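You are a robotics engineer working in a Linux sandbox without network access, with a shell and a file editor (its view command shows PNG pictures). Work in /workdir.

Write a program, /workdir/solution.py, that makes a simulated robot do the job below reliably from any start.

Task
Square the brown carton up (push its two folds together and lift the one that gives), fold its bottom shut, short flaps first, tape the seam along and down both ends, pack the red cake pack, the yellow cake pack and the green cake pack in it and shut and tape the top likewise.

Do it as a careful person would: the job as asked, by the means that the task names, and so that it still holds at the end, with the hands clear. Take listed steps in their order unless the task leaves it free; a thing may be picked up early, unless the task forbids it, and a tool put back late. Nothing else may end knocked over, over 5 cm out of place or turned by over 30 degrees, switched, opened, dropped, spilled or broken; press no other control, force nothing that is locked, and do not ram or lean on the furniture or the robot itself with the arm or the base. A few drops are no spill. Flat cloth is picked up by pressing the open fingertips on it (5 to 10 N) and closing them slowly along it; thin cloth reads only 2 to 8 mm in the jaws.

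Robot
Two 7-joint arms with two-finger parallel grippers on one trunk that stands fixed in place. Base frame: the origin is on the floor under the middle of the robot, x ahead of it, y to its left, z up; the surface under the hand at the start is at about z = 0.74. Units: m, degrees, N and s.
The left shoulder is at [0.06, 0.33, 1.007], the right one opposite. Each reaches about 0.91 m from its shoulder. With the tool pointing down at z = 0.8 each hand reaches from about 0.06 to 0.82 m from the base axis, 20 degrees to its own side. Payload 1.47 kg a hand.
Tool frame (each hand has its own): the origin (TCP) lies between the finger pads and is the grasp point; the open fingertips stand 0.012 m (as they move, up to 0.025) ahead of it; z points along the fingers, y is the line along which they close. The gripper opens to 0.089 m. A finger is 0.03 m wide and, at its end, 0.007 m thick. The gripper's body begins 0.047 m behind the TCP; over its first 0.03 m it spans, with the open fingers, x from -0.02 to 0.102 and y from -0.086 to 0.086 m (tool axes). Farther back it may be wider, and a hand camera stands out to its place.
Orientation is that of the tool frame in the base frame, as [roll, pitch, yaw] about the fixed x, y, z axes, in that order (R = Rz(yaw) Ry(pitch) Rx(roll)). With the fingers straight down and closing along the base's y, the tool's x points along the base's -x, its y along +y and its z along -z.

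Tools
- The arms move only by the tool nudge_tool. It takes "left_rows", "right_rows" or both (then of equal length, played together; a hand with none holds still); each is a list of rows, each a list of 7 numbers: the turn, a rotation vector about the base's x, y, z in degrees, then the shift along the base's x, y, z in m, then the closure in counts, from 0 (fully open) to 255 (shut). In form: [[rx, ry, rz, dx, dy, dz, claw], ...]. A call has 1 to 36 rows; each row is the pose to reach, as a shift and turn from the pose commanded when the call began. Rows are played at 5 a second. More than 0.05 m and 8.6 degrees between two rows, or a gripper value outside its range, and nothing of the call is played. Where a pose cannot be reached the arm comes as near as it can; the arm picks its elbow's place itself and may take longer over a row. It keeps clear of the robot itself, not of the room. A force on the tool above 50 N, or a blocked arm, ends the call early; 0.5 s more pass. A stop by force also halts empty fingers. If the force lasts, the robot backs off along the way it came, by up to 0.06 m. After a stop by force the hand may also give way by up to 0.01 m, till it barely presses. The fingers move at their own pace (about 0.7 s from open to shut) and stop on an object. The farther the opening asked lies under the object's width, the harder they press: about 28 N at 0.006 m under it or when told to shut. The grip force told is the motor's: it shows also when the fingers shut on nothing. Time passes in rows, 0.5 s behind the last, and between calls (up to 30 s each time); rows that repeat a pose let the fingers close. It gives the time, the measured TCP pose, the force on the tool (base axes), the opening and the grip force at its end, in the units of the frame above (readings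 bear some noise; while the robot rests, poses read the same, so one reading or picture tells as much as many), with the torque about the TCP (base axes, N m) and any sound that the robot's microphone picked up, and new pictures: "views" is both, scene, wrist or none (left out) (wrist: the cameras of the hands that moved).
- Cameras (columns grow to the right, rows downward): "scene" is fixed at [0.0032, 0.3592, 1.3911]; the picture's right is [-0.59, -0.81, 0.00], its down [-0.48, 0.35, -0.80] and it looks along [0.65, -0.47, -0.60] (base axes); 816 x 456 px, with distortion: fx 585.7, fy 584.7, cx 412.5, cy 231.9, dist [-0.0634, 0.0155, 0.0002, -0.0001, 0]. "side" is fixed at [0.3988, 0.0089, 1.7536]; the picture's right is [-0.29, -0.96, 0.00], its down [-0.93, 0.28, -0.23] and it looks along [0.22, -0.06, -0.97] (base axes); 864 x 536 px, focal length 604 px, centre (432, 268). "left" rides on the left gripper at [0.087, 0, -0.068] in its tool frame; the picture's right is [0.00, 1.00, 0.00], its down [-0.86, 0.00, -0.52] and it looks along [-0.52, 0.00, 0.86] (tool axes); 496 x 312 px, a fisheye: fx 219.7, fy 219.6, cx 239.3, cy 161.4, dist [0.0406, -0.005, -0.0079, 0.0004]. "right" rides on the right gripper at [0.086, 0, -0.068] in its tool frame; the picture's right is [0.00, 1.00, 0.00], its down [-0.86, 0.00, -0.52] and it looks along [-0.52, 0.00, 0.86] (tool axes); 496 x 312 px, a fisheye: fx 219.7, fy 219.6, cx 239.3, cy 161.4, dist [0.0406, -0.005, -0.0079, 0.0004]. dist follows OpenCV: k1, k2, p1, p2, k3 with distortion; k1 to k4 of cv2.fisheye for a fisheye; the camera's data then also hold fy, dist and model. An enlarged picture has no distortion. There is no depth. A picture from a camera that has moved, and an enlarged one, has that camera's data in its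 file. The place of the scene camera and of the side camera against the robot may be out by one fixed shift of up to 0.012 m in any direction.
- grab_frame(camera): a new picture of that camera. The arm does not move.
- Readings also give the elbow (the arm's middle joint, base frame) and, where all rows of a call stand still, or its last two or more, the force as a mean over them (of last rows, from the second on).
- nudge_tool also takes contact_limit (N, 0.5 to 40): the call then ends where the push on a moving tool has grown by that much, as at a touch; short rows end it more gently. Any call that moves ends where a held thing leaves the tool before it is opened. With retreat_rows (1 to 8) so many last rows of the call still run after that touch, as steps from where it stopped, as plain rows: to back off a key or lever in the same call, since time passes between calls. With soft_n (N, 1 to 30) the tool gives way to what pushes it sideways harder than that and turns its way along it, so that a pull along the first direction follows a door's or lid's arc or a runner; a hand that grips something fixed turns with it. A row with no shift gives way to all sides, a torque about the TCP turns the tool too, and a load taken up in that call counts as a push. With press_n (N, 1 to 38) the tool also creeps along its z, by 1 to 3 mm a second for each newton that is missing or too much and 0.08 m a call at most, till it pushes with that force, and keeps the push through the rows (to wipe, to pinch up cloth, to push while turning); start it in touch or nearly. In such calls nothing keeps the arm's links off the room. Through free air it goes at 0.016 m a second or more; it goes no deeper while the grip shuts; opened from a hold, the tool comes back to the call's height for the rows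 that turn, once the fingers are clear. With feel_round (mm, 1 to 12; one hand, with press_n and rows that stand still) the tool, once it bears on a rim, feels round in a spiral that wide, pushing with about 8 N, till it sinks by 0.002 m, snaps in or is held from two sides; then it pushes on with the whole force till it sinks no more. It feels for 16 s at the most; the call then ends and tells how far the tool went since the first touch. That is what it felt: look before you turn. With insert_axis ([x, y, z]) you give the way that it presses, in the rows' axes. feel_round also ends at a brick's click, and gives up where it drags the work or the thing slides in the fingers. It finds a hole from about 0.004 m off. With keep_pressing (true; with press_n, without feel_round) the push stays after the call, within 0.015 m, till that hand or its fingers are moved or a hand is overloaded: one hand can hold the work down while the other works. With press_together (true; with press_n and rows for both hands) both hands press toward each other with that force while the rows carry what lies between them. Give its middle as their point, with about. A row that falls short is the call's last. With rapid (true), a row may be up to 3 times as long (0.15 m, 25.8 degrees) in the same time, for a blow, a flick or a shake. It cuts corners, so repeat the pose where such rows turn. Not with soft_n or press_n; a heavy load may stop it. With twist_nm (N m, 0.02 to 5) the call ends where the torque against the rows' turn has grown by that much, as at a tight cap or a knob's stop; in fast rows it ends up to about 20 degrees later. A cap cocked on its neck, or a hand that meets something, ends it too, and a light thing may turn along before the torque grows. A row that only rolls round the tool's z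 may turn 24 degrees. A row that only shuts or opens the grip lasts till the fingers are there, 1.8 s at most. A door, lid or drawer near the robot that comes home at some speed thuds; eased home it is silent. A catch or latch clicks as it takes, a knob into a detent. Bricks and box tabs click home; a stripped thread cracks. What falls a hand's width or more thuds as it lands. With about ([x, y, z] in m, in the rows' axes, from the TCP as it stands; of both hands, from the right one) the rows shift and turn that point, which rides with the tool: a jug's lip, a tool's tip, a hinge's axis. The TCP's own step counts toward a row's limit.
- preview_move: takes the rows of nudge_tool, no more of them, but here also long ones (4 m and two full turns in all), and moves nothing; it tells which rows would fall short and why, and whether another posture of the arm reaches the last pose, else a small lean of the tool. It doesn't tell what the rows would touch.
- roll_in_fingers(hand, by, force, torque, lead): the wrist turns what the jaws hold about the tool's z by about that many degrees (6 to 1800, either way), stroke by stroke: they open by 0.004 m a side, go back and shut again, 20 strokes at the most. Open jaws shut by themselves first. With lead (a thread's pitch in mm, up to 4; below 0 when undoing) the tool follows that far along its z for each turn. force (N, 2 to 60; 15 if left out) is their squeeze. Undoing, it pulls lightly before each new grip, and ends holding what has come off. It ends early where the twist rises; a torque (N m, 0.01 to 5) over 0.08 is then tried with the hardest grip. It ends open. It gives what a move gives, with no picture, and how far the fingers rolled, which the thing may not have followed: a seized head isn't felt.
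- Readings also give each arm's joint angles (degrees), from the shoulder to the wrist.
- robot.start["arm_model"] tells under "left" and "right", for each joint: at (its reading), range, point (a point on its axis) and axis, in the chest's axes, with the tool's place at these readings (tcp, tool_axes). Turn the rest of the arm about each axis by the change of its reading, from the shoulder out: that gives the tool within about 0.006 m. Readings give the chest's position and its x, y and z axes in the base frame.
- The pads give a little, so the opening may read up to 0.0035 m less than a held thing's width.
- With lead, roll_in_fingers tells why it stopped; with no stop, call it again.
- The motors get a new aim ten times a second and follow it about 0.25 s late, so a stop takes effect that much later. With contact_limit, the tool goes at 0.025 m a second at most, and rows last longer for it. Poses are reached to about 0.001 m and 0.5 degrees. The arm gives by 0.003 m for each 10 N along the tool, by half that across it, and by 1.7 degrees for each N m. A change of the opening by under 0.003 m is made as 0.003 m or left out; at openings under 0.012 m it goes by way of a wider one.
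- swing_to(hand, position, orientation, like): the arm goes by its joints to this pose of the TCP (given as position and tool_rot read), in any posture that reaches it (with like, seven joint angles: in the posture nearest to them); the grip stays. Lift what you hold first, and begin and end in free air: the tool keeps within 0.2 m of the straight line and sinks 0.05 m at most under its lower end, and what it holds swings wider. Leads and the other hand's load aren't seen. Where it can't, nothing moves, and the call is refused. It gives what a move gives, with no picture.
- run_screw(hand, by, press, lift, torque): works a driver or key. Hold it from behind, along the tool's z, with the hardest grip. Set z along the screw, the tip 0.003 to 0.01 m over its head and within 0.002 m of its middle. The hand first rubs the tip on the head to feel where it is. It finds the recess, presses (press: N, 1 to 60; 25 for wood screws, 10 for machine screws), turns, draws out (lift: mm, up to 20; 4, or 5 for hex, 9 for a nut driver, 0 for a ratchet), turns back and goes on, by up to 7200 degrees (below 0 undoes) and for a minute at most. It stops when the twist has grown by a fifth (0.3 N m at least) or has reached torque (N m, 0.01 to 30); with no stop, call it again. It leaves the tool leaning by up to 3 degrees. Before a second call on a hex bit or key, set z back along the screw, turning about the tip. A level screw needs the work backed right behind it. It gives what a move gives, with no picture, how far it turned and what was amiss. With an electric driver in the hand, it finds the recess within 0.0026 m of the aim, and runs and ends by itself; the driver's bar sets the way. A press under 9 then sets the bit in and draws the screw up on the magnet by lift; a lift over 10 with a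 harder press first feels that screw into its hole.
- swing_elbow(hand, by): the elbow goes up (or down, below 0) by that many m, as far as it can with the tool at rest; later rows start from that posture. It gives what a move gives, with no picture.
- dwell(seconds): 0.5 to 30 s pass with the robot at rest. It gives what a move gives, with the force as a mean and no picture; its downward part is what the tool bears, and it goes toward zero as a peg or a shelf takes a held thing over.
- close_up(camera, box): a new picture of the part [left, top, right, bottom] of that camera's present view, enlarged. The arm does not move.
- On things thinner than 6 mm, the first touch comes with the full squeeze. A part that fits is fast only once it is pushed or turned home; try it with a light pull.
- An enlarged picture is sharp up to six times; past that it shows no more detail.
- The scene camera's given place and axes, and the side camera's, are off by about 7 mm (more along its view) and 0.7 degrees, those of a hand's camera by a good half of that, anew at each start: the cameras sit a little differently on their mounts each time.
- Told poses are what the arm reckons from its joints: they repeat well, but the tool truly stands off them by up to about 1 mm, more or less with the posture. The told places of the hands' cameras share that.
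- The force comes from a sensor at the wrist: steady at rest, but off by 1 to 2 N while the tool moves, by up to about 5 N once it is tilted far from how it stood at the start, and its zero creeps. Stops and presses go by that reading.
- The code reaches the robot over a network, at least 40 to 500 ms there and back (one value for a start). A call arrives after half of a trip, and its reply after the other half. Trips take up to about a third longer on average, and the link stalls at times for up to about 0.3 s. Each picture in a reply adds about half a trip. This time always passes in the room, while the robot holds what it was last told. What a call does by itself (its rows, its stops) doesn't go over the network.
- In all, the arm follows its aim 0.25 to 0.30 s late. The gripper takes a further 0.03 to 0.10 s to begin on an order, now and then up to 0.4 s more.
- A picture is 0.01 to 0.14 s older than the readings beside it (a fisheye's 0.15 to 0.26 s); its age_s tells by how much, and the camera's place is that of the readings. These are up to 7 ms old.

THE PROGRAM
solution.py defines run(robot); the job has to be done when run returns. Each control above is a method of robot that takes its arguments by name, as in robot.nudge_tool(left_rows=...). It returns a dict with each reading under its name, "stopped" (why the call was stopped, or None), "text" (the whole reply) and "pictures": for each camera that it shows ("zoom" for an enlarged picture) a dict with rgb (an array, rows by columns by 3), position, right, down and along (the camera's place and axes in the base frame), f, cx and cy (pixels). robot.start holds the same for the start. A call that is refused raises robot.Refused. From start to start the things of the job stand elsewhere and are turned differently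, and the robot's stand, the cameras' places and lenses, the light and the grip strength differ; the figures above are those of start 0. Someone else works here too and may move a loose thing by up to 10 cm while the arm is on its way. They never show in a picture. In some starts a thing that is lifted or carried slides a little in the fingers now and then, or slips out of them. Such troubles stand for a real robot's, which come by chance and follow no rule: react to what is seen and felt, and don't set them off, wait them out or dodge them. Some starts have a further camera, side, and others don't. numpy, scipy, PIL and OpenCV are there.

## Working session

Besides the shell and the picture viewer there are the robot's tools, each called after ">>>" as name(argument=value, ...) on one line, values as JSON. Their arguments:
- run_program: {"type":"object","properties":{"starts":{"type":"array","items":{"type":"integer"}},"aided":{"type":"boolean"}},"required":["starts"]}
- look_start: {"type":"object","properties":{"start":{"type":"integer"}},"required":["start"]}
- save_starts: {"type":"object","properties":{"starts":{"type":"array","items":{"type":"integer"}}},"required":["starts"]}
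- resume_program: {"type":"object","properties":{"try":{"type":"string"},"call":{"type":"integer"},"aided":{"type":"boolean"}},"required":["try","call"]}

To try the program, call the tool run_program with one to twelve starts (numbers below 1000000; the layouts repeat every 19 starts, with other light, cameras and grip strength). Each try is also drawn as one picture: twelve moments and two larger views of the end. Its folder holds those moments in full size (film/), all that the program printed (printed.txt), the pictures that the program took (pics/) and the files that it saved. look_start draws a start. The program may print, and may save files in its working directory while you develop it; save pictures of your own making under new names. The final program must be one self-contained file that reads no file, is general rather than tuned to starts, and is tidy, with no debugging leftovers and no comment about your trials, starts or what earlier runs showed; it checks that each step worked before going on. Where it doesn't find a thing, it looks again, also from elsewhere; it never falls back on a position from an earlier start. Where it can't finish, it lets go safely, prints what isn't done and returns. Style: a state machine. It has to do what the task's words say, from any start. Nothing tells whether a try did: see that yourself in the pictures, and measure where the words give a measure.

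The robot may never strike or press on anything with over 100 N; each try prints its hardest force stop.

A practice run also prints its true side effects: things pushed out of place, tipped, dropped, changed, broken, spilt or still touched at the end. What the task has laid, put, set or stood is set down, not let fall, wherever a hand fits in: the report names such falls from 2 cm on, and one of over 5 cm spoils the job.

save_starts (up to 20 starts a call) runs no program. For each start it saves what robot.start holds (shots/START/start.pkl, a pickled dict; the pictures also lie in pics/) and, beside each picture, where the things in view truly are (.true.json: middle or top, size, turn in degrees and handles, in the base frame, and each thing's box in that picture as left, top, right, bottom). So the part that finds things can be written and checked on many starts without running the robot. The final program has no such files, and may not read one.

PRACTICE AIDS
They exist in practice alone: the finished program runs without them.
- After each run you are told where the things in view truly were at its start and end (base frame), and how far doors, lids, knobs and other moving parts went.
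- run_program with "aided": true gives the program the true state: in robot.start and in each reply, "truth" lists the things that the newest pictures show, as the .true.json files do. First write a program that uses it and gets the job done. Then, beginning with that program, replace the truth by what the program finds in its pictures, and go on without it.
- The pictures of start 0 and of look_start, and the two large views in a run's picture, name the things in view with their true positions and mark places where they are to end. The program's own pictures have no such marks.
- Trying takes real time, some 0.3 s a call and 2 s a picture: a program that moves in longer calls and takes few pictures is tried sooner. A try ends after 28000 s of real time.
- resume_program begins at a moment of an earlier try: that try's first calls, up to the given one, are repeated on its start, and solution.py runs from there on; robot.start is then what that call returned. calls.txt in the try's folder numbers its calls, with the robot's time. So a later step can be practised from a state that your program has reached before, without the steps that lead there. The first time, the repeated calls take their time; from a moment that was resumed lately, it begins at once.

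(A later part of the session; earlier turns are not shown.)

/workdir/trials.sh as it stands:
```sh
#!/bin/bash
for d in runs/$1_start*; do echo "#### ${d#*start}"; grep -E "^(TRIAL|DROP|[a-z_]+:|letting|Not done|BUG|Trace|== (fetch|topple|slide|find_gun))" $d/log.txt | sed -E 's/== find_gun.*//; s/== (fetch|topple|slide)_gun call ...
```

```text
truly, parts that move: brown carton back bottom flap turns from 90 (shut) to 0 (open) degrees: 0 at the start, 0 to 90.3 on the way, 90.2 at the end; brown carton front bottom flap turns from 90 (shut) to 0 (open) degrees: 0 at the start, 0 to 90.3 on the way, 90.2 at the end; brown carton left bottom flap turns from 90 (shut) to 0 (open) degrees: 0 at the start, 0 to 122.8 on the way, 89.9 at the end; brown carton back wall turns from 90 (shut) to 0 (open) degrees: 178 at the start, 45 to 178 on the way, 91.1 at the end; brown carton left wall turns from 90 (shut) to 0 (open) degrees: 2 at the start, 2 to 135 on the way, 88.9 at the end; brown carton back top flap turns from 90 (shut) to 0 (open) degrees: 0 at the start, -0.2 to 3.5 on the way, 0.4 at the end; brown carton left top flap turns from 90 (shut) to 0 (open) degrees: 0 at the start, 0 to 0 on the way, 0 at the end; brown carton front top flap turns from 90 (shut) to 0 (open) degrees: 0 at the start, -0.8 to 6.2 on the way, 0.8 at the end

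start 264: the program ran to its end; ended at 2926 s after 1409 calls; force stops 0; side effects: none; picture: runs/070_start264/film.png
truly, at the start (base frame, m): brown carton middle [0.381, -0.052, 0.742], turned -71.0 degrees; red cake pack middle [0.34, 0.148, 0.759], turned -81.0 degrees; brown carton inside top [0.344, -0.065, 0.823], turned -71.0 degrees; yellow cake pack middle [0.519, 0.142, 0.759], turned 78.0 degrees; green cake pack middle [0.642, 0.214, 0.759], turned -120.0 degrees; brown carton left top flap middle [0.451, -0.001, 0.748], turned to 0.0 degrees (shut 90.0, open 0.0); brown carton front top flap middle [0.463, -0.024, 0.742], turned to 0.0 degrees (shut 90.0, open 0.0); brown carton left wall middle [0.373, -0.028, 0.748], turned to 2.0 degrees (shut 90.0, open 0.0); brown carton back top flap middle [0.515, -0.175, 0.751], turned to 0.0 degrees (shut 90.0, open 0.0); brown carton back wall middle [0.434, -0.203, 0.751], turned to 178.0 degrees (shut 90.0, open 0.0); brown carton right top flap middle [0.52, -0.2, 0.745], turned to -0.0 degrees (shut 90.0, open 0.0); brown carton right wall middle [0.442, -0.227, 0.745], turned to 2.0 degrees (shut 90.0, open 0.0); brown carton left bottom flap middle [0.295, -0.055, 0.748], turned to 0.0 degrees (shut 90.0, open 0.0); brown carton front bottom flap middle [0.3, -0.08, 0.742], turned to 0.0 degrees (shut 90.0, open 0.0); brown carton back bottom flap middle [0.352, -0.231, 0.751], turned to 0.0 degrees (shut 90.0, open 0.0); brown carton right bottom flap middle [0.364, -0.254, 0.745], turned to -0.0 degrees (shut 90.0, open 0.0)
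truly, at the end (base frame, m): brown carton middle [0.371, -0.024, 0.866], turned -97.0 degrees; red cake pack middle [0.34, 0.148, 0.759], turned -81.0 degrees; brown carton inside top [0.452, -0.033, 0.906], turned -97.0 degrees; yellow cake pack middle [0.519, 0.142, 0.759], turned 78.0 degrees; green cake pack middle [0.642, 0.214, 0.759], turned -120.0 degrees; blue tape gun middle [0.511, -0.46, 0.769], turned 19.0 degrees; brown carton right wall middle [0.44, -0.14, 0.866], turned to 89.7 degrees (shut 90.0, open 0.0)
truly, parts that move: brown carton left top flap turns from 90 (shut) to 0 (open) degrees: 0 at the start, 0 to 0.8 on the way, 0.8 at the end; brown carton front top flap turns from 90 (shut) to 0 (open) degrees: 0 at the start, -0.4 to 2.3 on the way, 1.2 at the end; brown carton left wall turns from 90 (shut) to 0 (open) degrees: 2 at the start, 2 to 135 on the way, 89.7 at the end; brown carton back top flap turns from 90 (shut) to 0 (open) degrees: 0 at the start, -0.3 to 3.5 on the way, 0.1 at the end; brown carton back wall turns from 90 (shut) to 0 (open) degrees: 178 at the start, 45 to 178 on the way, 90.3 at the end; brown carton right top flap turns from 90 (shut) to 0 (open) degrees: -0 at the start, -0 to 1.4 on the way, 0.6 at the end; brown carton right wall turns from 90 (shut) to 0 (open) degrees: 2 at the start, 2 to 135 on the way, 89.7 at the end; brown carton left bottom flap turns from 90 (shut) to 0 (open) degrees: 0 at the start, 0 to 121.1 on the way, 89.9 at the end

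start 265: the program ran to its end; ended at 2698 s after 1358 calls; force stops 0; side effects: none; picture: runs/070_start265/film.png
truly, at the start (base frame, m): brown carton middle [0.613, -0.194, 0.742], turned -73.0 degrees; red cake pack middle [0.548, 0.057, 0.759], turned 66.0 degrees; brown carton inside top [0.575, -0.206, 0.823], turned -73.0 degrees; yellow cake pack middle [0.725, 0.021, 0.759], turned 19.0 degrees; green cake pack middle [0.701, 0.201, 0.759], turned -115.0 degrees; brown carton left bottom flap middle [0.527, -0.195, 0.748], turned to 0.0 degrees (shut 90.0, open 0.0); brown carton front bottom flap middle [0.53, -0.22, 0.742], turned to 0.0 degrees (shut 90.0, open 0.0); brown carton left wall middle [0.605, -0.17, 0.748], turned to 2.0 degrees (shut 90.0, open 0.0); brown carton back bottom flap middle [0.578, -0.372, 0.751], turned to 0.0 degrees (shut 90.0, open 0.0); brown carton left top flap middle [0.684, -0.146, 0.748], turned to 0.0 degrees (shut 90.0, open 0.0); brown carton front top flap middle [0.695, -0.168, 0.742], turned to 0.0 degrees (shut 90.0, open 0.0); brown carton right bottom flap middle [0.589, -0.395, 0.745], turned to -0.0 degrees (shut 90.0, open 0.0); brown carton back wall middle [0.66, -0.347, 0.751], turned to 178.0 degrees (shut 90.0, open 0.0); brown carton right wall middle [0.668, -0.371, 0.745], turned to 2.0 degrees (shut 90.0, open 0.0)
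truly, at the end (base frame, m): brown carton middle [0.478, -0.155, 0.866], turned -74.0 degrees; red cake pack middle [0.554, 0.239, 0.759], turned 66.0 degrees; brown carton inside top [0.557, -0.132, 0.906], turned -74.0 degrees; yellow cake pack middle [0.626, 0.123, 0.759], turned -18.0 degrees; green cake pack middle [0.701, 0.202, 0.759], turned -115.0 degrees; brown carton front bottom flap middle [0.517, -0.144, 0.912], turned to 90.2 degrees (shut 90.0, open 0.0); brown carton right bottom flap middle [0.575, -0.196, 0.908], turned to 90.0 degrees (shut 90.0, open 0.0); brown carton back bottom flap middle [0.596, -0.121, 0.912], turned to 90.2 degrees (shut 90.0, open 0.0); brown carton left bottom flap middle [0.538, -0.069, 0.908], turned to 89.9 degrees (shut 90.0, open 0.0); brown carton right wall middle [0.587, -0.235, 0.866], turned to 89.9 degrees (shut 90.0, open 0.0); brown carton back wall middle [0.635, -0.109, 0.866], turned to 90.1 degrees (shut 90.0, open 0.0); brown carton left wall middle [0.527, -0.03, 0.866], turned to 89.9 degrees (shut 90.0, open 0.0); brown carton right top flap middle [0.586, -0.234, 0.784], turned to 1.4 degrees (shut 90.0, open 0.0); brown carton front top flap middle [0.479, -0.155, 0.78], turned to 1.6 degrees (shut 90.0, open 0.0); brown carton back top flap middle [0.635, -0.109, 0.78], turned to -0.0 degrees (shut 90.0, open 0.0); brown carton left top flap middle [0.527, -0.03, 0.784], turned to 0.1 degrees (shut 90.0, open 0.0)
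truly, parts that move: brown carton left bottom flap turns from 90 (shut) to 0 (open) degrees: 0 at the start, 0 to 121.8 on the way, 89.9 at the end; brown carton front bottom flap turns from 90 (shut) to 0 (open) degrees: 0 at the start, 0 to 90.3 on the way, 90.2 at the end; brown carton left wall turns from 90 (shut) to 0 (open) degrees: 2 at the start, 2 to 135 on the way, 89.9 at the end; brown carton back bottom flap turns from 90 (shut) to 0 (open) degrees: 0 at the start, 0 to 90.3 on the way, 90.2 at the end; brown carton left top flap turns from 90 (shut) to 0 (open) degrees: 0 at the start, 0 to 0.1 on the way, 0.1 at the end; brown carton front top flap turns from 90 (shut) to 0 (open) degrees: 0 at the start, -1.2 to 4.4 on the way, 1.6 at the end; brown carton right bottom flap turns from 90 (shut) to 0 (open) degrees: -0 at the start, -0.1 to 122.2 on the way, 90 at the end; brown carton back wall turns from 90 (shut) to 0 (open) degrees: 178 at the start, 45 to 178 on the way, 90.1 at the end
```

```bash
cd /workdir && cp solution_064.py solution.py; ./trials.sh 070 | cut -c1-300
```

```text
#### 249
square: the folds are not felt between the hands|square: the folds are not felt between the hands|square: the folds are not felt between the hands|square: the fold does not give
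 T1|@0.92|topple381|fetch402|fetch_gun: is not where it was|fetch418|fetch_gun: is not where it was|slide434|slide_gun: is not where it was|fetch450|fetch_gun: does not lie down|ok 406
 T2|@0.43|fetch641|ok 123
 T3|@0.86|topple724|topple_gun: the roll is not between the jaws|topple755|fetch778|slide778|slide_gun: the right hand did not meet what it was to press on|fetch802|ok 278
 T4|@0.85|topple893|fetch914|ok 161
 T5|@0.98|fetch1013|ok 152
 T6|@0.49|ok 49
 T7|@0.21|fetch1189|slide1189|slide_gun: has moved|fetch1212|ok 233|
#### 250
TRIAL 1 begins|@0.98|fetch271|slide271|fetch298|ok 251
 T2|@0.64|fetch437|ok 144
 T3|@0.91|topple529|fetch550|ok 184
 T4|@0.83|ok 57
 T5|@0.83|topple718|topple_gun: the roll is not between the jaws|topple745|topple_gun: is not where it was|topple761|fetch783|ok 301
 T6|@0.34|fetch874|slide874|fetch899|ok 181
 T7|@0.2|fetch1002|ok 170|
#### 251
TRIAL 1 begins|@0.99|fetch242|slide242|slide_gun: does not slide|fetch271|ok 222
 T2|@0.64|topple417|fetch441|slide441|fetch463|ok 232
 T3|@0.98|fetch552|slide552|ok 92
 T4|@0.83|topple658|topple_gun: has moved|topple673|topple_gun: has moved|topple688|topple_gun: has moved|topple703|topple_gun: has moved|topple718|topple_gun: has moved|topple733|topple_gun: has moved|GAVEUP|TRIAL FAILED 1464.1|
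#### 252
TRIAL 1 begins|@0.86|topple257|fetch279|find_gun: is not to be seen|find_gun: is not to be seen|find_gun: is not to be seen|find_gun: is not to be seen|find_gun: is not to be seen|find_gun: is not to be seen|GAVEUP|TRIAL FAILED 966.4|
#### 253
TRIAL 1 begins|@0.86|topple270|fetch295|fetch_gun: does not lie down|recover: does not lie down|recover: does not lie down|ok 317
 T2|@0.43|topple476|topple_gun: is not where it was|topple496|fetch536|fetch_gun: the fingers do not go down round the tape gun|fetch558|slide558|fetch588|fetch_gun: the right arm has no clear way for the next move|recover: the right arm has no clear way for the next move|recover: the right arm has 
#### 254
TRIAL 1 begins|@0.96|fetch245|ok 207
 T2|@0.42|fetch397|slide397|fetch424|ok 193|Traceback (most recent call last):|
#### 256
TRIAL 1 begins|@0.85|topple236|find_gun: is not to be seen|fetch300|fetch_gun: stopped (right hand): the held thing left the tool|fetch325|slide325|slide_gun: does not slide|fetch352|slide352|slide_gun: does not slide|fetch380|ok 598
 T2|@0.47|fetch517|fetch_gun: the fingers do not go down round the tape gun|fetch543|fetch_gun: the fingers do not go down round the tape gun|slide569|slide_gun: does not slide|fetch602|ok 309
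 T3|tape: stopped (right hand): the held thing left the tool|fetch709|ok 110
 T4|@0.88|topple796|fetch819|ok 184
 T5|@0.91|fetch930|slide930|slide_gun: does not slide|fetch957|ok 176
 T6|@0.43|fetch1080|slide1080|fetch1109|fetch_gun: does not lie down|recover: does not lie down|recover: does not lie down|recover: does not lie down|recover: does not lie down|ok 379
 T7|@0.27|find_gun: is not to be seen|find_gun: is not to be seen|find_gun: is not to be seen|find_gun: is not to be seen|find_gun: is not to be seen|find_gun: is not to be seen|GAVEUP|TRIAL FAILED 3352.6|
#### 258
TRIAL 1 begins|@0.97|fetch265|slide265|fetch293|ok 239
 T2|@0.6|fetch430|slide430|fetch455|ok 173
 T3|@0.86|ok 54
 T4|@0.72|ok 51
 T5|@0.89|fetch651|ok 140
 T6|@0.42|topple772|fetch798|ok 196
 T7|@0.34|fetch895|ok 137|
#### 260
make_room: the left hand did not meet what it was to press on
 T1|@0.9|fetch269|ok 185
 T2|@0.66|fetch434|fetch_gun: does not lie down|ok 174
 T3|@0.99|fetch539|slide539|fetch565|ok 179
 T4|@0.89|topple651|fetch673|ok 185
 T5|@0.85|ok 52
 T6|@0.39|topple833|fetch856|ok 183
 T7|@0.25|fetch989|fetch_gun: the fingers do not go down round the tape gun|fetch1022|slide1022|slide_gun: is not where it was|slide1046|slide_gun: can neither be taken nor slid|fetch1070|slide1070|slide_gun: is not where it was|fetch1093|fetch_gun: the fingers do not go down round the tape gun|slid
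#### 263
TRIAL 1 begins|@0.85|topple261|fetch284|fetch_gun: does not lie down|recover: does not lie down|recover: does not lie down|ok 325|tape: the right hand did not meet what it was to press on
 T2|@0.58|fetch572|ok 114
 T3|@0.95|topple662|topple_gun: is not where it was|topple679|topple_gun: is not where it was|slide696|topple721|fetch741|ok 280
 T4|@0.79|ok 58
 T5|@0.9|fetch911|fetch_gun: has moved|fetch927|ok 179
 T6|@0.49|topple1019|fetch1042|ok 180
 T7|@0.26|topple1127|topple_gun: the fingers do not go down round the tape gun|topple1145|fetch1166|ok 188|
#### 264
TRIAL 1 begins|@0.87|topple243|fetch267|ok 220|tape: stopped (right hand): the held thing left the tool|fetch378|tape: stopped (right hand): the held thing left the tool|fetch461|tape: stopped (right hand): the held thing left the tool|topple571|fetch595
 T2|@0.65|fetch763|ok 123
 T3|@0.93|topple849|fetch871|ok 166
 T4|@0.88|topple981|fetch1004|ok 168
 T5|@0.91|fetch1113|ok 113
 T6|@0.31|fetch1224|slide1224|slide_gun: does not slide|fetch1250|slide1250|fetch1274|ok 209|harness: stopped (right hand): the held thing left the tool|fetch1371|
#### 265
TRIAL 1 begins|@0.96|fetch275|fetch_gun: does not lie down|recover: has left the jaws|fetch310|fetch_gun: does not lie down|ok 276
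 T2|@0.5|topple494|fetch520|fetch_gun: does not lie down|recover: does not lie down|recover: has left the jaws|fetch569|fetch_gun: stopped in row 33 (right hand): the held thing left the tool|fetch607|ok 341
 T3|@0.87|topple691|fetch715|ok 171
 T4|@0.71|topple800|topple_gun: the roll is not between the jaws|topple827|fetch850|fetch_gun: does not lie down|ok 245
 T5|@0.85|topple969|fetch991|ok 178
 T6|@0.34|find_gun: is not to be seen|find_gun: is not to be seen|find_gun: is not to be seen|find_gun: is not to be seen|find_gun: is not to be seen|find_gun: is not to be seen|GAVEUP|TRIAL FAILED 2697.6|
```

```bash
cd /workdir && sed -n '/== bring_carton/,/== true_up/p' runs/070_start249/log.txt | grep -v "swing \|   true" | sed -E 's/ +/ /g' | cut -c1-190 | head -120
```

```text
== bring_carton call 26 t=30 cpu=15
 plan right (120, 0) [1.1 1.5 1.5 1.5] [ 65. 29. -42. 110. 25. 51. -110.]
 fit Carton[ 0.547 -0. ][-95.4 2. 0. 0. 0. 0. ] q1.05/88
 [31] nudge t=54 R[ 0.539 -0.082 0.77 ] F[ 0. 0.2 -0.1] w0.0889 g0 
 [32] nudge t=55 R[ 0.539 -0.082 0.767] F[-0.2 0.2 -0.2] w0.0889 g0 
 [33] nudge t=56 R[ 0.539 -0.082 0.765] F[-1. -0.3 2.4] w0.0889 g0 
 [34] nudge t=56 R[ 0.539 -0.082 0.765] F[-3.3 -1.4 7.5] w0.0892 g0 
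 [35] nudge t=64 R[ 0.451 -0.218 0.764] F[1.1 1.8 6.5] w0.0896 g1 
 [36] nudge t=65 R[ 0.448 -0.219 0.834] F[0.2 0.1 0.2] w0.0889 g0 
 fit red[ 0.41 0.176 -66.363] q0.92/54
 fit yellow[ 0.543 0.263 -51.253] q0.93/53
 fit green[ 0.767 0.273 -182.269] q0.89/31
 fit Gun[ 0.599 -0.461][-17.908 0. 0. 0. ] q0.91/104
 fit Carton[ 0.475 -0.127][-96. 2. 0. 0. 0. 0.] q0.90/385
== bring_carton call 46 t=78 cpu=23
== square call 46 t=78 cpu=23
 plan left () [0.6 1.5 1.5 1.4] [ 87. 33. -59. 111. 43. 55. 91.]
 plan right () [0.2 1.5 1.5 1.5] [ 63. -14. -81. 140. -3. 44. -99.]
 [47] nudge t=85 L[ 0.373 -0.176 1.026] F[-0.5 -0.3 -0.9] w0.0403 g0 
 [55] nudge t=97 R[ 0.448 -0.354 1.007] F[ 0.6 -0.4 -0.4] w0.0403 g0 
 fit Carton[ 0.475 -0.126][-95.4 2. 0. 0. 0. 0. ] q0.76/155
 [64] nudge t=110 L[0.488 0.005 0.774] F[ 0.2 -0.3 -0.8] w0.0403 g0 R[ 0.445 -0.417 0.774] F[-1.5 1. 9.1] w0.0448 g5 
 [65] nudge t=111 L[0.489 0.005 0.766] F[ 0. -0.2 -0.3] w0.0403 g0 stopped=stopped in row 6 (left hand): the force on the tool changed by as much as was asked; the commanded pose now lies on
 [66] nudge t=113 R[ 0.445 -0.417 0.772] F[ 0. -0.2 2.6] w0.0437 g1 stopped=stopped in row 3 (right hand): the force on the tool changed by as much as was asked; the commanded pose now lies 
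 [67] nudge t=116 L[ 0.486 -0.019 0.766] F[-0.1 0.4 -0.5] w0.0403 g0 R[ 0.446 -0.399 0.795] F[-0.4 -0.3 2.6] w0.0413 g0 
square: the folds are not felt between the hands
== recover call 67 t=116 cpu=25
 [68] nudge t=118 L[ 0.487 -0.018 0.842] F[-0.2 -0.4 -0.5] w0.0403 g0 R[ 0.446 -0.402 0.842] F[ 0.3 -0.2 -0.4] w0.0388 g0 
== take_stock call 68 t=118 cpu=25
 [70] nudge t=121 L[ 0.467 -0.072 1.007] F[-0.4 0.3 -1.5] w0.0889 g0 
 [76] nudge t=130 R[ 0.467 -0.34 1.007] F[ 0.7 -0.4 -0.3] w0.0889 g0 
 fit red[ 0.41 0.175 -67.241] q0.88/38
 fit yellow[ 0.543 0.264 -52.659] q0.88/38
 fit Gun[ 0.588 -0.444][-17.647 0. 0. 0. ] q0.89/102
 fit Carton[ 0.472 -0.143][-96.4 2.5 -1.6 0. -1.3 0.8] q0.89/400
== make_room call 79 t=131 cpu=40
== bring_carton call 79 t=131 cpu=40
== square call 79 t=131 cpu=40
 plan left () [0.6 1.5 1.5 1.5] [ 87. 34. -58. 109. 43. 56. 92.]
 plan right () [0.3 1.5 1.5 1.5] [ 61. -14. -81. 140. -4. 45. -100.]
 [80] nudge t=148 R[ 0.467 -0.34 1.007] F[ 0.8 -0.5 -0.6] w0.0403 g0 
 [86] nudge t=158 L[ 0.467 -0.072 1.007] F[-0.6 0. -1.1] w0.0403 g0 
 fit Carton[ 0.473 -0.14 ][-95.8 2. 0. 0. 0. 0. ] q0.77/150
 [91] nudge t=163 L[ 0.487 -0.011 0.774] F[-0.5 0.1 -0.6] w0.0403 g0 R[ 0.441 -0.433 0.775] F[ 1.3 -0.4 5.2] w0.0451 g3 
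 [92] nudge t=165 L[ 0.487 -0.012 0.766] F[-0.2 -0.1 0.1] w0.0403 g0 stopped=stopped in row 6 (left hand): the force on the tool changed by as much as was asked; the commanded pose now lies 
 [93] nudge t=166 R[ 0.44 -0.433 0.774] F[-1.1 -0.2 3.4] w0.0437 g1 stopped=stopped in row 3 (right hand): the force on the tool changed by as much as was asked; the commanded pose now lies 
 [94] nudge t=170 L[ 0.484 -0.035 0.766] F[ 0.3 2.3 -0.6] w0.0403 g0 R[ 0.443 -0.415 0.797] F[-0.6 -1.3 2.3] w0.0413 g0 
square: the folds are not felt between the hands
== recover call 94 t=170 cpu=42
 [95] nudge t=172 L[ 0.484 -0.033 0.842] F[-0.2 0. -0.5] w0.0403 g0 R[ 0.442 -0.418 0.843] F[ 0.1 -0.1 -0.1] w0.0392 g0 
== take_stock call 95 t=172 cpu=42
 [97] nudge t=175 L[ 0.464 -0.088 1.007] F[-0.9 0.4 -1.4] w0.0889 g0 
 [103] nudge t=184 R[ 0.463 -0.356 1.007] F[0.5 0.1 0.1] w0.0886 g0 
 fit red[ 0.41 0.175 -66.914] q0.88/38
 fit yellow[ 0.543 0.263 -52.033] q0.88/38
 fit Gun[ 0.587 -0.444][-12.235 0. 0. 0. ] q0.90/127
 fit Carton[ 0.47 -0.159][-96.7 2.6 -2.1 0. -0.7 1.5] q0.88/397
== make_room call 106 t=185 cpu=53
== bring_carton call 106 t=185 cpu=53
 plan right (300, 15) [1.1 1.5 1.5 1.5] [ 85. 36. -85. 130. 53. 69. 28.]
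 fit Carton[ 0.47 -0.152][-96.8 2. 0. 0. 0. 0. ] q0.87/105
 [110] nudge t=205 R[ 0.462 -0.241 0.774] F[ 0.2 0. -0.4] w0.0886 g0 
 [111] nudge t=206 R[ 0.462 -0.242 0.77 ] F[ 0.2 -0.3 -0.3] w0.0886 g0 
 [112] nudge t=207 R[ 0.462 -0.241 0.768] F[-1.1 0.1 3. ] w0.0892 g1 
 [113] nudge t=208 R[ 0.462 -0.241 0.768] F[-3.2 0.5 7.8] w0.0892 g1 
 [114] nudge t=208 R[ 0.462 -0.241 0.768] F[-2.6 0.4 5.7] w0.0892 g2 
 [115] nudge t=211 R[ 0.429 -0.223 0.768] F[ 1.9 -1.4 3.4] w0.0892 g1 
 [116] nudge t=212 R[ 0.426 -0.222 0.838] F[ 0.3 -0.2 -0.3] w0.0886 g0 
 fit red[ 0.41 0.175 -67.02 ] q0.88/38
 fit yellow[ 0.543 0.263 -52.657] q0.88/38
 fit Gun[ 0.587 -0.445][-11.704 0. 0. 0. ] q0.93/113
 fit Carton[ 0.441 -0.142][-93.9 2. 0. 0. 0. 0. ] q0.96/362
== bring_carton call 121 t=217 cpu=62
== square call 121 t=217 cpu=62
 plan left () [0.6 1.5 1.5 1.4] [ 93. 26. -58. 118. 37. 50. 100.]
 plan right () [0.3 1.5 1.4 1.5] [ 62. -38. -83. 141. -33. 53. -81.]
 [122] nudge t=226 R[ 0.425 -0.354 1.007] F[ 0.5 -0.2 -0.1] w0.0403 g0 
 [127] nudge t=234 L[ 0.425 -0.086 1.007] F[-1.1 0.2 -1.1] w0.0403 g0 
 fit Carton[ 0.442 -0.139][-93.4 2. 0. 0. 0. 0. ] q0.77/150
 [132] nudge t=240 L[ 0.45 -0.01 0.774] F[-0.3 0.2 -0.5] w0.0403 g0 R[ 0.421 -0.434 0.775] F[-0.9 -0.1 5.9] w0.0448 g6 
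 [133] nudge t=242 L[ 0.45 -0.01 0.766] F[-0.7 0.3 -0.2] w0.0403 g0 stopped=stopped in row 6 (left hand): the force on the tool changed by as much as was asked; the commanded pose now lies o
 [134] nudge t=243 R[ 0.421 -0.434 0.774] F[-0.6 -0.5 3.6] w0.0427 g1 stopped=stopped in row 2 (right hand): the force on the tool changed by as much as was asked; the commanded pose now lie
 [135] nudge t=246 L[ 0.448 -0.034 0.766] F[-0.8 2.2 -0.1] w0.0403 g0 R[ 0.423 -0.416 0.797] F[-0.4 -1.2 2.2] w0.0413 g0 
square: the folds are not felt between the hands
== recover call 135 t=246 cpu=64
 [136] nudge t=248 L[ 0.448 -0.033 0.841] F[-0.9 0.3 -0.3] w0.0403 g0 R[ 0.422 -0.419 0.842] F[ 0.2 -0.1 0. ] w0.0388 g0 
== take_stock call 136 t=248 cpu=64
 [138] nudge t=252 L[ 0.435 -0.089 1.007] F[-1.4 0.3 -1.2] w0.0889 g0 
 [143] nudge t=260 R[ 0.435 -0.356 1.007] F[ 0.5 -0.2 -0.2] w0.0889 g0 
 fit red[ 0.41 0.175 -66.798] q0.88/38
 fit yellow[ 0.543 0.263 -52.476] q0.88/38
 fit Gun[ 0.568 -0.44 ][-10.433 0. 0. 0. ] q0.90/131
 fit Carton[ 0.439 -0.159][-94.5 2.1 -2.1 0. -0.9 0.1] q0.91/404
== make_room call 146 t=261 cpu=78
== bring_carton call 146 t=261 cpu=78
== square call 146 t=261 cpu=78
 plan left () [0.6 1.5 1.5 1.5] [ 90. 26. -53. 115. 35. 50. 102.]
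 plan right () [0.3 1.5 1.3 1.5] [ 61. -40. -83. 141. -36. 55. -81.]
 [147] nudge t=276 R[ 0.435 -0.356 1.007] F[ 0.6 -0.4 -0.6] w0.0403 g0 
 [152] nudge t=286 L[ 0.435 -0.088 1.007] F[-1.1 0.1 -0.9] w0.0395 g0 
 fit Carton[ 0.44 -0.155][-93.9 2. 0. 0. 0. 0. ] q0.78/140
 [157] nudge t=292 L[ 0.449 -0.027 0.774] F[-0.8 -0.2 -0.5] w0.0395 g0 R[ 0.416 -0.451 0.774] F[ 1.1 -1.4 3.8] w0.0441 g1 
 [158] nudge t=294 L[ 0.449 -0.027 0.766] F[-0.6 0.1 0. ] w0.0395 g0 stopped=stopped in row 7 (left hand): the force on the tool changed by as much as was asked; the commanded pose now lies 
 [159] nudge t=295 R[ 0.416 -0.45 0.773] F[ 0.1 -0.6 2.6] w0.0427 g1 stopped=stopped in row 3 (right hand): the force on the tool changed by as much as was asked; the commanded pose now lies
 [160] nudge t=298 L[ 0.451 -0.041 0.766] F[-1.2 14.2 4.8] w0.0399 g0 R[ 0.418 -0.438 0.796] F[ -0.4 -10.1 1.6] w0.0423 g1 
 [161] nudge t=300 L[ 0.448 -0.043 0.766] F[-0.8 -1.3 2.1] w0.0395 g0 R[ 0.419 -0.411 0.852] F[ 0.5 -0.3 -0.3] w0.0388 g0 
square: the fold does not give
== recover call 161 t=300 cpu=80
 [162] nudge t=302 L[ 0.448 -0.04 0.84 ] F[-0.6 0.4 -0.4] w0.0395 g0 
== take_stock call 162 t=302 cpu=80
 [164] nudge t=306 L[ 0.432 -0.105 1.007] F[-0.8 0.2 -1.6] w0.0889 g0 
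 [170] nudge t=316 R[ 0.432 -0.373 1.007] F[ 0.6 -0.4 -0.5] w0.0889 g0 
 fit red[ 0.411 0.176 -66.812] q0.88/38
 fit yellow[ 0.543 0.264 -52.647] q0.88/38
 fit Gun[ 0.57 -0.454][-4.284 0. 0. 0. ] q0.92/135
 fit Carton[ 0.429 -0.171][-94.7 2.9 -1.4 0. -1. 0.4] q0.93/406
== make_room call 173 t=317 cpu=98
== bring_carton call 173 t=317 cpu=98
 plan right (300, 15) [1.1 1.5 1.5 1.5] [ 95. 37. -94. 138. 54. 69. 25.]
 fit Carton[ 0.428 -0.167][-94.7 2. 0. 0. 0. 0. ] q0.87/105
```

```bash
cd /workdir && sed -n '/    def bring_carton/,/    def true_up/p' dev/f_job.py
```

```text
    def bring_carton(self):
        """Slide the flat carton to where both hands can get at its folds."""
        carton, spot = self.carton, self.work_spot()
        now = carton.numbers[:3]
        grid = itertools.product(np.arange(0.38, 0.68, 0.015), np.arange(-0.26, 0.05, 0.015), range(-110, -64, 5))
        places = np.array([now, *grid])
        sheet = footprints(places, (-0.105, 0.265), (-0.127, 0.127))
        folds = footprints(places, (-0.15, 0.32), (-0.04, 0.04))
        halfway = footprints((places + now) / 2, (-0.105, 0.265), (-0.127, 0.127))
        others = self.others(carton)
        cost = (0.3 * np.linalg.norm(places[:, :2] - spot[:2], axis=1) + 0.001 * np.abs(places[:, 2] + 85)
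                + 5 * shortfall(inside(folds, self.table).min(1), 0.01)
                + 3 * shortfall(inside(sheet, self.table).min(1), -0.03)
                + 3 * shortfall(0.58, self.reach('left', folds[:, 14]))
                + 3 * shortfall(0.58, self.reach('right', folds[:, 20]))
                + 3 * shortfall(distance(sheet, others).min(1), 0.015)
                + 3 * shortfall(distance(folds, others).min(1), 0.015)
                + 2 * shortfall(distance(halfway, others).min(1), 0.004))
        if cost[0] < cost.min() + 0.04 or self.count['drags'] >= 3:
            return 'square'
        self.count['drags'] += 1
        self.drag('right', carton, carton.middle() * [1, 1, 0] + (TABLE + 0.012) * Z, places[cost.argmin()], 6, 0)
        self.look(carton)
        return 'bring_carton'

    # ------------------------------------------------------------------------------------------ squaring up

    def lying_point(self, x, z):
        """A point over the middle line of the lying carton's lower wall."""
        return np.array([*self.carton.numbers[:2], TABLE + z]) + x * self.carton.level_axes()[0]

    def sheared(self, angle):
        return Carton(False, False, *self.carton.numbers[:3], angle).boxes()

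    def top_wall_pose(self, R, angle, height, x=-0.03):
        """The pose with the fingertips this high over the upper wall, when the side walls stand at that angle."""
        return tips_on(self.lying_point(x + WIDTH * cos(angle), 2 * BOARD + WIDTH * sin(angle) + height), Z, R, 140)

    def shear(self, R, begin, end, seconds, x=-0.03):
        """With the left fingertips on the upper wall, draw it over till the side walls stand at an angle, and back."""
        hands = self.hands
        along = self.carton.level_axes()[0]
        height = hands.aim['left'].p[2] - self.top_wall_pose(R, begin, 0).p[2]

        def arc(first, last):
            return [shifted(self.top_wall_pose(R, a, 0, x), height * (along * cos(a) + Z * sin(a)))
                    for a in np.linspace(first, last, 10)]

        hands.move(0.08, left=arc(begin, end))
        hands.wait(seconds)
        hands.move(0.08, left=arc(end, 95 if end > 90 else 85))
        hands.shift('left', 0.05 * Z, 0.05)

    def square(self):
        """Push the two folds together and lift the one that gives, then draw the walls over so that they stay up."""
        hands, (along, _) = self.hands, self.carton.level_axes()
        flat = self.carton.numbers[3] < 10
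        begin = 0 if flat else self.carton.numbers[3]
        angles = np.linspace(max(begin, 15), 90, 16)

        def at_fold(hand, angle, inward=None, height=0.0):
            inward = np.interp(angle, [10, 20, 30, 45, 60], [1, 0.8, 0.55, 0.25, 0.15]) if inward is None else inward
            if hand == 'left':
                R = frame(lean(-along, np.interp(angle, [55, 90], [7, 22])), -along)
                x, z = -LENGTH / 2 + 0.013 * inward, np.interp(angle, [55, 90], [0.002, 0.024])
                return edge_at(self.lying_point(x, z + height), R, -1, 140)
            R = frame(lean(along, np.interp(angle, [10, 45, 90], [12, 20, 25])), -along)
            x, z = LENGTH / 2 + WIDTH * cos(angle) - 0.01 * inward, 0.002 + WIDTH * sin(angle)
            return edge_at(self.lying_point(x, z + height), R, 1, 140)

        on_top = frame(lean(-along, 33), -along)
        over = [shifted(at_fold('left', 90), -0.03 * along + 0.02 * Z),
                shifted(self.top_wall_pose(on_top, 93, 0.03), -0.13 * along),
                self.top_wall_pose(on_top, 93, 0.03), self.top_wall_pose(on_top, 93, 0.005)]
        ways = {}
        for hand, then in (('left', over + [self.top_wall_pose(on_top, 135, 0)]), ('right', [])):
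            poses = [at_fold(hand, begin, -0.7, 0.09), at_fold(hand, begin, -0.7, 0.01),
                     *(at_fold(hand, a) for a in angles[::5]), *then]
            ways[hand] = hands.plan(hand, [()], lambda: poses, self.room(self.carton), seeds=80)
        self.approach(**ways)
        self.confirm(self.carton, *HANDS)
        hands.move(0.1, **{h: ways[h].poses[1:2] for h in HANDS})
        zero = hands.force('right')
        if flat:
            for hand in HANDS:
                require(hands.shift(hand, -0.02 * Z, 0.01, touch=3), 'the table is not felt beside the fold')
            left, right = (shifted(hands.aim[h], z * Z) for h, z in zip(HANDS, (0.0003, 0.003)))
            hands.move(0.02, left=[shifted(left, s * along) for s in (0, 0.009, 0.015, 0.024)],
                       right=[shifted(right, z * Z - s * along)
                              for s, z in ((0, 0), (0.007, 0), (0.011, 0), (0.018, 0.02))])
            require(hands.push('right', -along, zero) > 2, 'the folds are not felt between the hands')
        else:
            hands.move(0.03, left=[at_fold('left', begin, -0.7)], right=[at_fold('right', begin, -0.7, -0.004)])
        hands.move(0.08, **{h: [at_fold(h, a) for a in angles[:5]] for h in HANDS})
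        require(1 < hands.push('right', -along, zero) < 18, 'the fold does not give')
        hands.move(0.08, **{h: [at_fold(h, a) for a in angles[5:]] for h in HANDS})
        hands.move(0.12, left=over)
        hands.press('left', -Z, 4, hands.force('left'))
        hands.move(0.1, right=[shifted(hands.aim['right'], s * along + z * Z)
                               for s, z in ((0.005, 0.005), (0.01, 0.01), (0.11, 0.09))])
        self.shear(on_top, 93, 133, 4)
        self.carton = Carton(False, False, *self.carton.numbers[:3], 82, give=(20, 2))
        return 'true_up'

    def true_up(self):
```

```bash
cd /workdir && sed -n '1,/== bring_carton/p' runs/070_start249/log.txt | sed -E 's/ +/ /g' | grep -v "swing " | cut -c1-330 | tail -22; for d in runs/06[79]_start* runs/070_start* runs/060_start* runs/057_start*; do grep -H -A3 "^== square" $d/log.txt | grep "plan" | head -2 | sed -E 's/ +/ /g; s/log.txt-//; s/runs.//' | awk '{printf "%s %s %s %s | ", $1,$3,$5,$6} END {print ""}'; done | tr -d '[' | awk '{ if ($3<0.55 || $8<0.55) print }'
```

```text
== survey call 0 t=0 cpu=1
 true [2, 3] C[ 0.539 -0.082 0.747] O[ 0.546 -0.003] yaw -94.8 up [-0. -0. 1.] tilt 0.2 th 2.0 red[0.411, 0.177, 0.759]-67 yellow[0.543, 0.265, 0.759]-52 green[0.768, 0.278, 0.759]-2
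 true [11, 12] C[ 0.539 -0.082 0.747] O[ 0.546 -0.003] yaw -94.8 up [-0. -0. 1.] tilt 0.2 th 2.0 red[0.411, 0.177, 0.759]-67 yellow[0.543, 0.265, 0.759]-52 green[0.768, 0.278, 0.759]-2 blue[0.598, -0.46, 0.769]-17
 true [17, 18] C[ 0.539 -0.082 0.747] O[ 0.546 -0.003] yaw -94.8 up [-0. -0. 1.] tilt 0.2 th 2.0 red[0.411, 0.177, 0.759]-67 yellow[0.543, 0.265, 0.759]-52 green[0.768, 0.278, 0.759]-2 blue[0.598, -0.46, 0.769]-17
 true [25, 26] C[ 0.539 -0.082 0.747] O[ 0.546 -0.003] yaw -94.8 up [-0. -0. 1.] tilt 0.2 th 2.0 red[0.411, 0.177, 0.759]-67 yellow[0.543, 0.265, 0.759]-52 green[0.768, 0.278, 0.759]-2 blue[0.598, -0.46, 0.769]-17
 fit Carton[ 0.544 -0.004][-95.1 2. 0. 0. 0. 0. ] q0.67/1168
 fit red[ 0.412 0.178 -66.694] q0.67/228
 fit yellow[ 0.542 0.264 -51.982] q0.78/285
 fit green[ 0.765 0.276 -181.821] q0.72/189
 fit Gun[ 0.6 -0.466][-17.268 0. 0. 0. ] q0.35/619
 fit Leaflet[ 0.736 0.012 -108.568] q0.66/587
== make_room call 26 t=30 cpu=15
== bring_carton call 26 t=30 cpu=15
067_start200/ left 0.6 1.5 | 067_start200/ right 0.1 1.5 | 
067_start201/ left 0.4 1.3 | 067_start201/ right 0.9 1.5 | 
067_start202/ left 0.4 1.5 | 067_start202/ right 0.9 1.5 | 
067_start205/ left 0.4 1.3 | 067_start205/ right 0.9 1.5 | 
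067_start208/ left 0.4 1.5 | 067_start208/ right 0.9 1.5 | 
067_start216/ left 0.6 1.5 | 067_start216/ right 0.5 1.5 | 
067_start93/ left 0.6 1.5 | 067_start93/ right 0.2 1.5 | 
069_start230/ left 0.6 1.5 | 069_start230/ right 0.4 1.5 | 
069_start231/ left 0.4 1.5 | 069_start231/ right 0.9 1.5 | 
069_start232/ left 0.5 1.5 | 069_start232/ right 0.9 1.5 | 
069_start234/ left 0.4 1.5 | 069_start234/ right 0.5 1.5 | 
069_start239/ left 0.4 1.5 | 069_start239/ right 0.9 1.5 | 
069_start241/ left 0.4 1.5 | 069_start241/ right 0.9 1.5 | 
069_start244/ left 0.4 1.5 | 069_start244/ right 0.1 1.5 | 
069_start245/ left 0.6 1.5 | 069_start245/ right 0.3 1.5 | 
070_start249/ left 0.6 1.5 | 070_start249/ right 0.2 1.5 | 
070_start251/ left 0.4 1.5 | 070_start251/ right 0.9 1.5 | 
070_start252/ left 0.4 1.5 | 070_start252/ right 0.7 1.5 | 
070_start253/ left 0.4 1.5 | 070_start253/ right 0.5 1.5 | 
070_start258/ left 0.4 1.5 | 070_start258/ right 0.9 1.5 | 
070_start260/ left 0.4 1.5 | 070_start260/ right 0.9 1.5 | 
070_start263/ left 0.4 1.5 | 070_start263/ right 0.3 1.5 | 
070_start264/ left 0.6 1.5 | 070_start264/ right 0.2 1.5 | 
070_start265/ left 0.4 1.5 | 070_start265/ right 0.9 1.5 | 
060_start57/ left 0.4 1.5 | 060_start57/ right 0.9 1.5 | 
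060_start61/ left 0.4 1.5 | 060_start61/ right 0.9 1.5 | 
060_start65/ left 0.5 1.5 | 060_start65/ right 0.9 1.5 | 
060_start67/ left 0.6 1.5 | 060_start67/ right 0.1 1.5 | 
060_start72/ left 0.4 1.2 | 060_start72/ right 0.9 1.5 | 
060_start74/ left 0.6 1.5 | 060_start74/ right 0.2 1.5 | 
060_start75/ left 0.4 1.5 | 060_start75/ right 0.9 1.5 | 
057_start43/ left 0.5 1.4 | 057_start43/ right 0.7 1.5 | 
057_start44/ left 0.4 1.5 | 057_start44/ right 0.3 1.5 | 
057_start45/ left 0.6 1.5 | 057_start45/ right 0.5 1.5 | 
057_start46/ left 0.4 1.5 | 057_start46/ right 0.9 1.5 | 
057_start49/ left 0.4 1.5 | 057_start49/ right 0.9 1.5 | 
057_start50/ left 0.4 1.5 | 057_start50/ right 0.9 1.5 | 
057_start51/ left 0.4 1.5 | 057_start51/ right 0.9 1.5 | 
057_start54/ left 0.4 1.5 | 057_start54/ right 0.5 1.5 | 
057_start56/ left 0.4 1.5 | 057_start56/ right 0.9 1.5 | 
```

```bash
cd /workdir; sed -n 60,140p dev/drylib.py; cat dev/dry.py; for s in 069_start241 070_start260; do sed -n '/== make_room/,/== bring_carton/p' runs/$s/log.txt | sed -E 's/ +/ /g' | grep -v "swing \| true\| fit [CG]" | cut -c1-170 | head -32; done
```

```text
    m=min(g/.03,*(w.margins.min() for w in c.values()))
    if V: print('     gap %.3f'%g)
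    if m<.25: notes.append('pair %s %.1f'%(last['left'],m))
    return c
Hands.plans=plans;Hands.plan=plan;Hands.pair=staticmethod(pair)
_swing=Hands.swing
L=pickle.load(open('/workdir/v/layouts.pkl','rb'))
def setup(i):
    r=Fake(i);j=Job(r);W,table=L[i];j.table=table.reshape(-1,2).astype(float);notes.clear();j.hands.table=j.table
    for t,v in zip([j.carton,*j.packs,j.gun,j.leaflet],W.values()): t.numbers[:len(v)]=v
    return r,j
def swing(s,h,q,*a):
    q0=s.joints(h);d=np.abs(q-q0).max()
    if '-s' in sys.argv: print('        swing',h,q0.round(0),q.round(0),'%.0f'%d)
    s.robot.swung=getattr(s.robot,'swung',0)+d;_swing(s,h,q,*a)
Hands.swing=swing
_d=open('/workdir/dev/f_dbg.py').read();exec(_d[_d.index('def plain'):_d.index('class Spy')]);exec(_d[_d.index('def tell'):_d.index('def snapshot')])
sys.path.insert(0,'/workdir');from go import load
def snap(run,n,state=None):
    d=[x for x in load(run) if x['kind']=='state' and x['n']==n and state in (None,x['state'])][-1]
    r=Fake(0);r.start.update(d['model']);r.arms={h:Arm(r.start,h) for h in HANDS};j=Job(r)
    j.__dict__.update(unplain(d['job'][0]));j.hands.__dict__.update(unplain(d['job'][1]));j.hands.table=j.table
    same={t.name:t for t in (j.carton,j.gun,*j.packs)}
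    if j.held: j.held.thing=same[j.held.thing.name]
    if j.slipped: j.slipped=same[j.slipped.name]
    for h in HANDS:
        if 'joints' in d: r.q[h]=d['joints'][h]
        else: r.q[h]=j.hands.plan(h,[()],lambda:[j.hands.aim[h]],[j.SLAB],seeds=80).postures[0]
    j.hands.reading=r.reply();notes.clear()
    return r,j,d['state']
exec(open('/workdir/dev/drylib.py').read())
for i in [int(a) for a in sys.argv[1:] if a[0]!='-'] or range(19):
    t0=time.time();r,j=setup(i)
    state='make_room';spot=None
    try:
        while state not in (UNTIL,'done'):
            if V: print('  ',state,'t=%.0f'%r.t,j.carton.numbers[:4])
            if state=='square': flat=j.carton.numbers[:3].copy()
            if state=='fold_short': spot=j.carton.numbers[:3].copy()
            was=state;state=getattr(j,state)()
            if r.err>.002: notes.append(f'{was} err{r.err:.3f}')
            r.err=0
    except Trouble as e: notes.append(f'STOP in {state}: {e}')
    print(i,'slides',j.count['slides'],'drags',j.count['drags'],'flat',flat,'spot',spot,'t=%.0f swung=%.0f cpu=%.0f'%(r.t,r.swung,time.time()-t0),'; '.join(notes),flush=True)
== make_room call 30 t=40 cpu=19
 plan left (330, -15) [1.5 1.5 1.5 1.5] [-11. 32. 36. 100. -24. 40. 5.]
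 [31] nudge t=60 L[0.531 0.093 1.086] F[-0.1 0. -0.3] w0.0195 g0 
 fit yellow[ 0.662 0.104 -113.385] q0.82/29
 [36] nudge t=70 L[0.654 0.108 0.811] F[-0.3 0.1 0. ] w0.0195 g0 
 [37] nudge t=71 L[0.654 0.108 0.809] F[-0.3 0.1 -0.1] w0.0195 g0 
 [38] nudge t=72 L[0.654 0.108 0.807] F[-0.2 0.2 0. ] w0.0195 g0 
 [39] nudge t=73 L[0.654 0.108 0.805] F[-0.1 0.4 0.2] w0.0195 g0 
 [40] nudge t=74 L[0.654 0.108 0.803] F[-0.5 0.3 -0.2] w0.0195 g0 
 [41] nudge t=75 L[0.654 0.108 0.8 ] F[-0.3 0.1 0.2] w0.0195 g0 
 [42] nudge t=76 L[0.654 0.108 0.798] F[-0.3 0.2 0.1] w0.0195 g0 
 [43] nudge t=77 L[0.654 0.108 0.796] F[0. 0.3 0.1] w0.0195 g0 
make_room: the left hand did not meet what it was to press on
== recover call 43 t=77 cpu=22
 [44] nudge t=79 L[0.651 0.11 0.841] F[-0.2 0.3 0. ] w0.0195 g0 
== take_stock call 44 t=79 cpu=22
 [54] nudge t=98 L[ 0.63 -0.159 1.007] F[-0.2 0.4 0.2] w0.0884 g0 
 fit red[ 0.492 0.037 -30.937] q0.63/38
 fit green[ 0.805 0.068 -139.536] q0.81/47
== make_room call 57 t=99 cpu=35
 plan left (120, 15) [1.5 1.5 1.5 1.5] [-129. -37. 137. 93. 45. 54. 111.]
 [58] nudge t=117 L[ 0.63 -0.159 1.007] F[-0.1 0.4 0. ] w0.0195 g0 
 fit yellow[ 0.573 0.136 -115.474] q0.62/27
make_room: the yellow pack has moved
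== recover call 62 t=122 cpu=38
== take_stock call 62 t=122 cpu=38
 [63] nudge t=125 R[ 0.629 -0.392 1.007] F[ 0.1 0.1 -0.1] w0.0889 g0 
 [66] nudge t=131 L[ 0.629 -0.159 1.007] F[-0.2 0.3 -0.3] w0.0889 g0 
 fit red[ 0.492 0.038 -31.636] q0.58/38
 fit green[ 0.805 0.068 -140.047] q0.76/46
== make_room call 69 t=132 cpu=53
 plan left (120, 45) [0.9 1.5 1.5 1.5] [-78. -10. 107. 139. 100. 28. 63.]
== make_room call 30 t=39 cpu=17
 plan left (240, 15) [1.5 1.5 1.5 1.5] [ -9. 29. 57. 109. -42. 66. -54.]
 [31] nudge t=58 L[0.531 0.093 1.085] F[ 0.3 -0.5 0.4] w0.0196 g0 
 fit red[ 0.491 0.042 -32.88 ] q0.70/38
 [35] nudge t=66 L[0.49 0.037 0.812] F[ 0.3 -0.4 0.2] w0.0196 g0 
 [36] nudge t=67 L[0.49 0.037 0.809] F[ 0. -0.3 0.3] w0.0196 g0 
 [37] nudge t=68 L[0.49 0.037 0.807] F[ 0. -0.3 0.2] w0.0196 g0 
 [38] nudge t=68 L[0.49 0.037 0.804] F[ 0.2 -0.4 0.4] w0.0196 g0 
 [39] nudge t=69 L[0.49 0.037 0.802] F[0. 0. 0.3] w0.0196 g0 
 [40] nudge t=70 L[0.49 0.037 0.8 ] F[ 0.1 -0.4 0.3] w0.0196 g0 
 [41] nudge t=71 L[0.49 0.037 0.797] F[ 0.3 -0.2 0.3] w0.0196 g0 
make_room: the left hand did not meet what it was to press on
== recover call 41 t=71 cpu=20
 [42] nudge t=73 L[0.488 0.034 0.843] F[ 0.2 -0.3 0. ] w0.0196 g0 
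== take_stock call 42 t=73 cpu=20
 [50] nudge t=87 L[ 0.581 -0.207 1.007] F[-0.1 0. -0.1] w0.0888 g0 
 fit red[ 0.507 0.13 -33.947] q0.79/28
 fit yellow[ 0.659 0.103 -113.141] q0.92/34
 fit green[ 0.804 0.068 -139.067] q0.91/83
== make_room call 53 t=88 cpu=32
== bring_carton call 53 t=88 cpu=32
```

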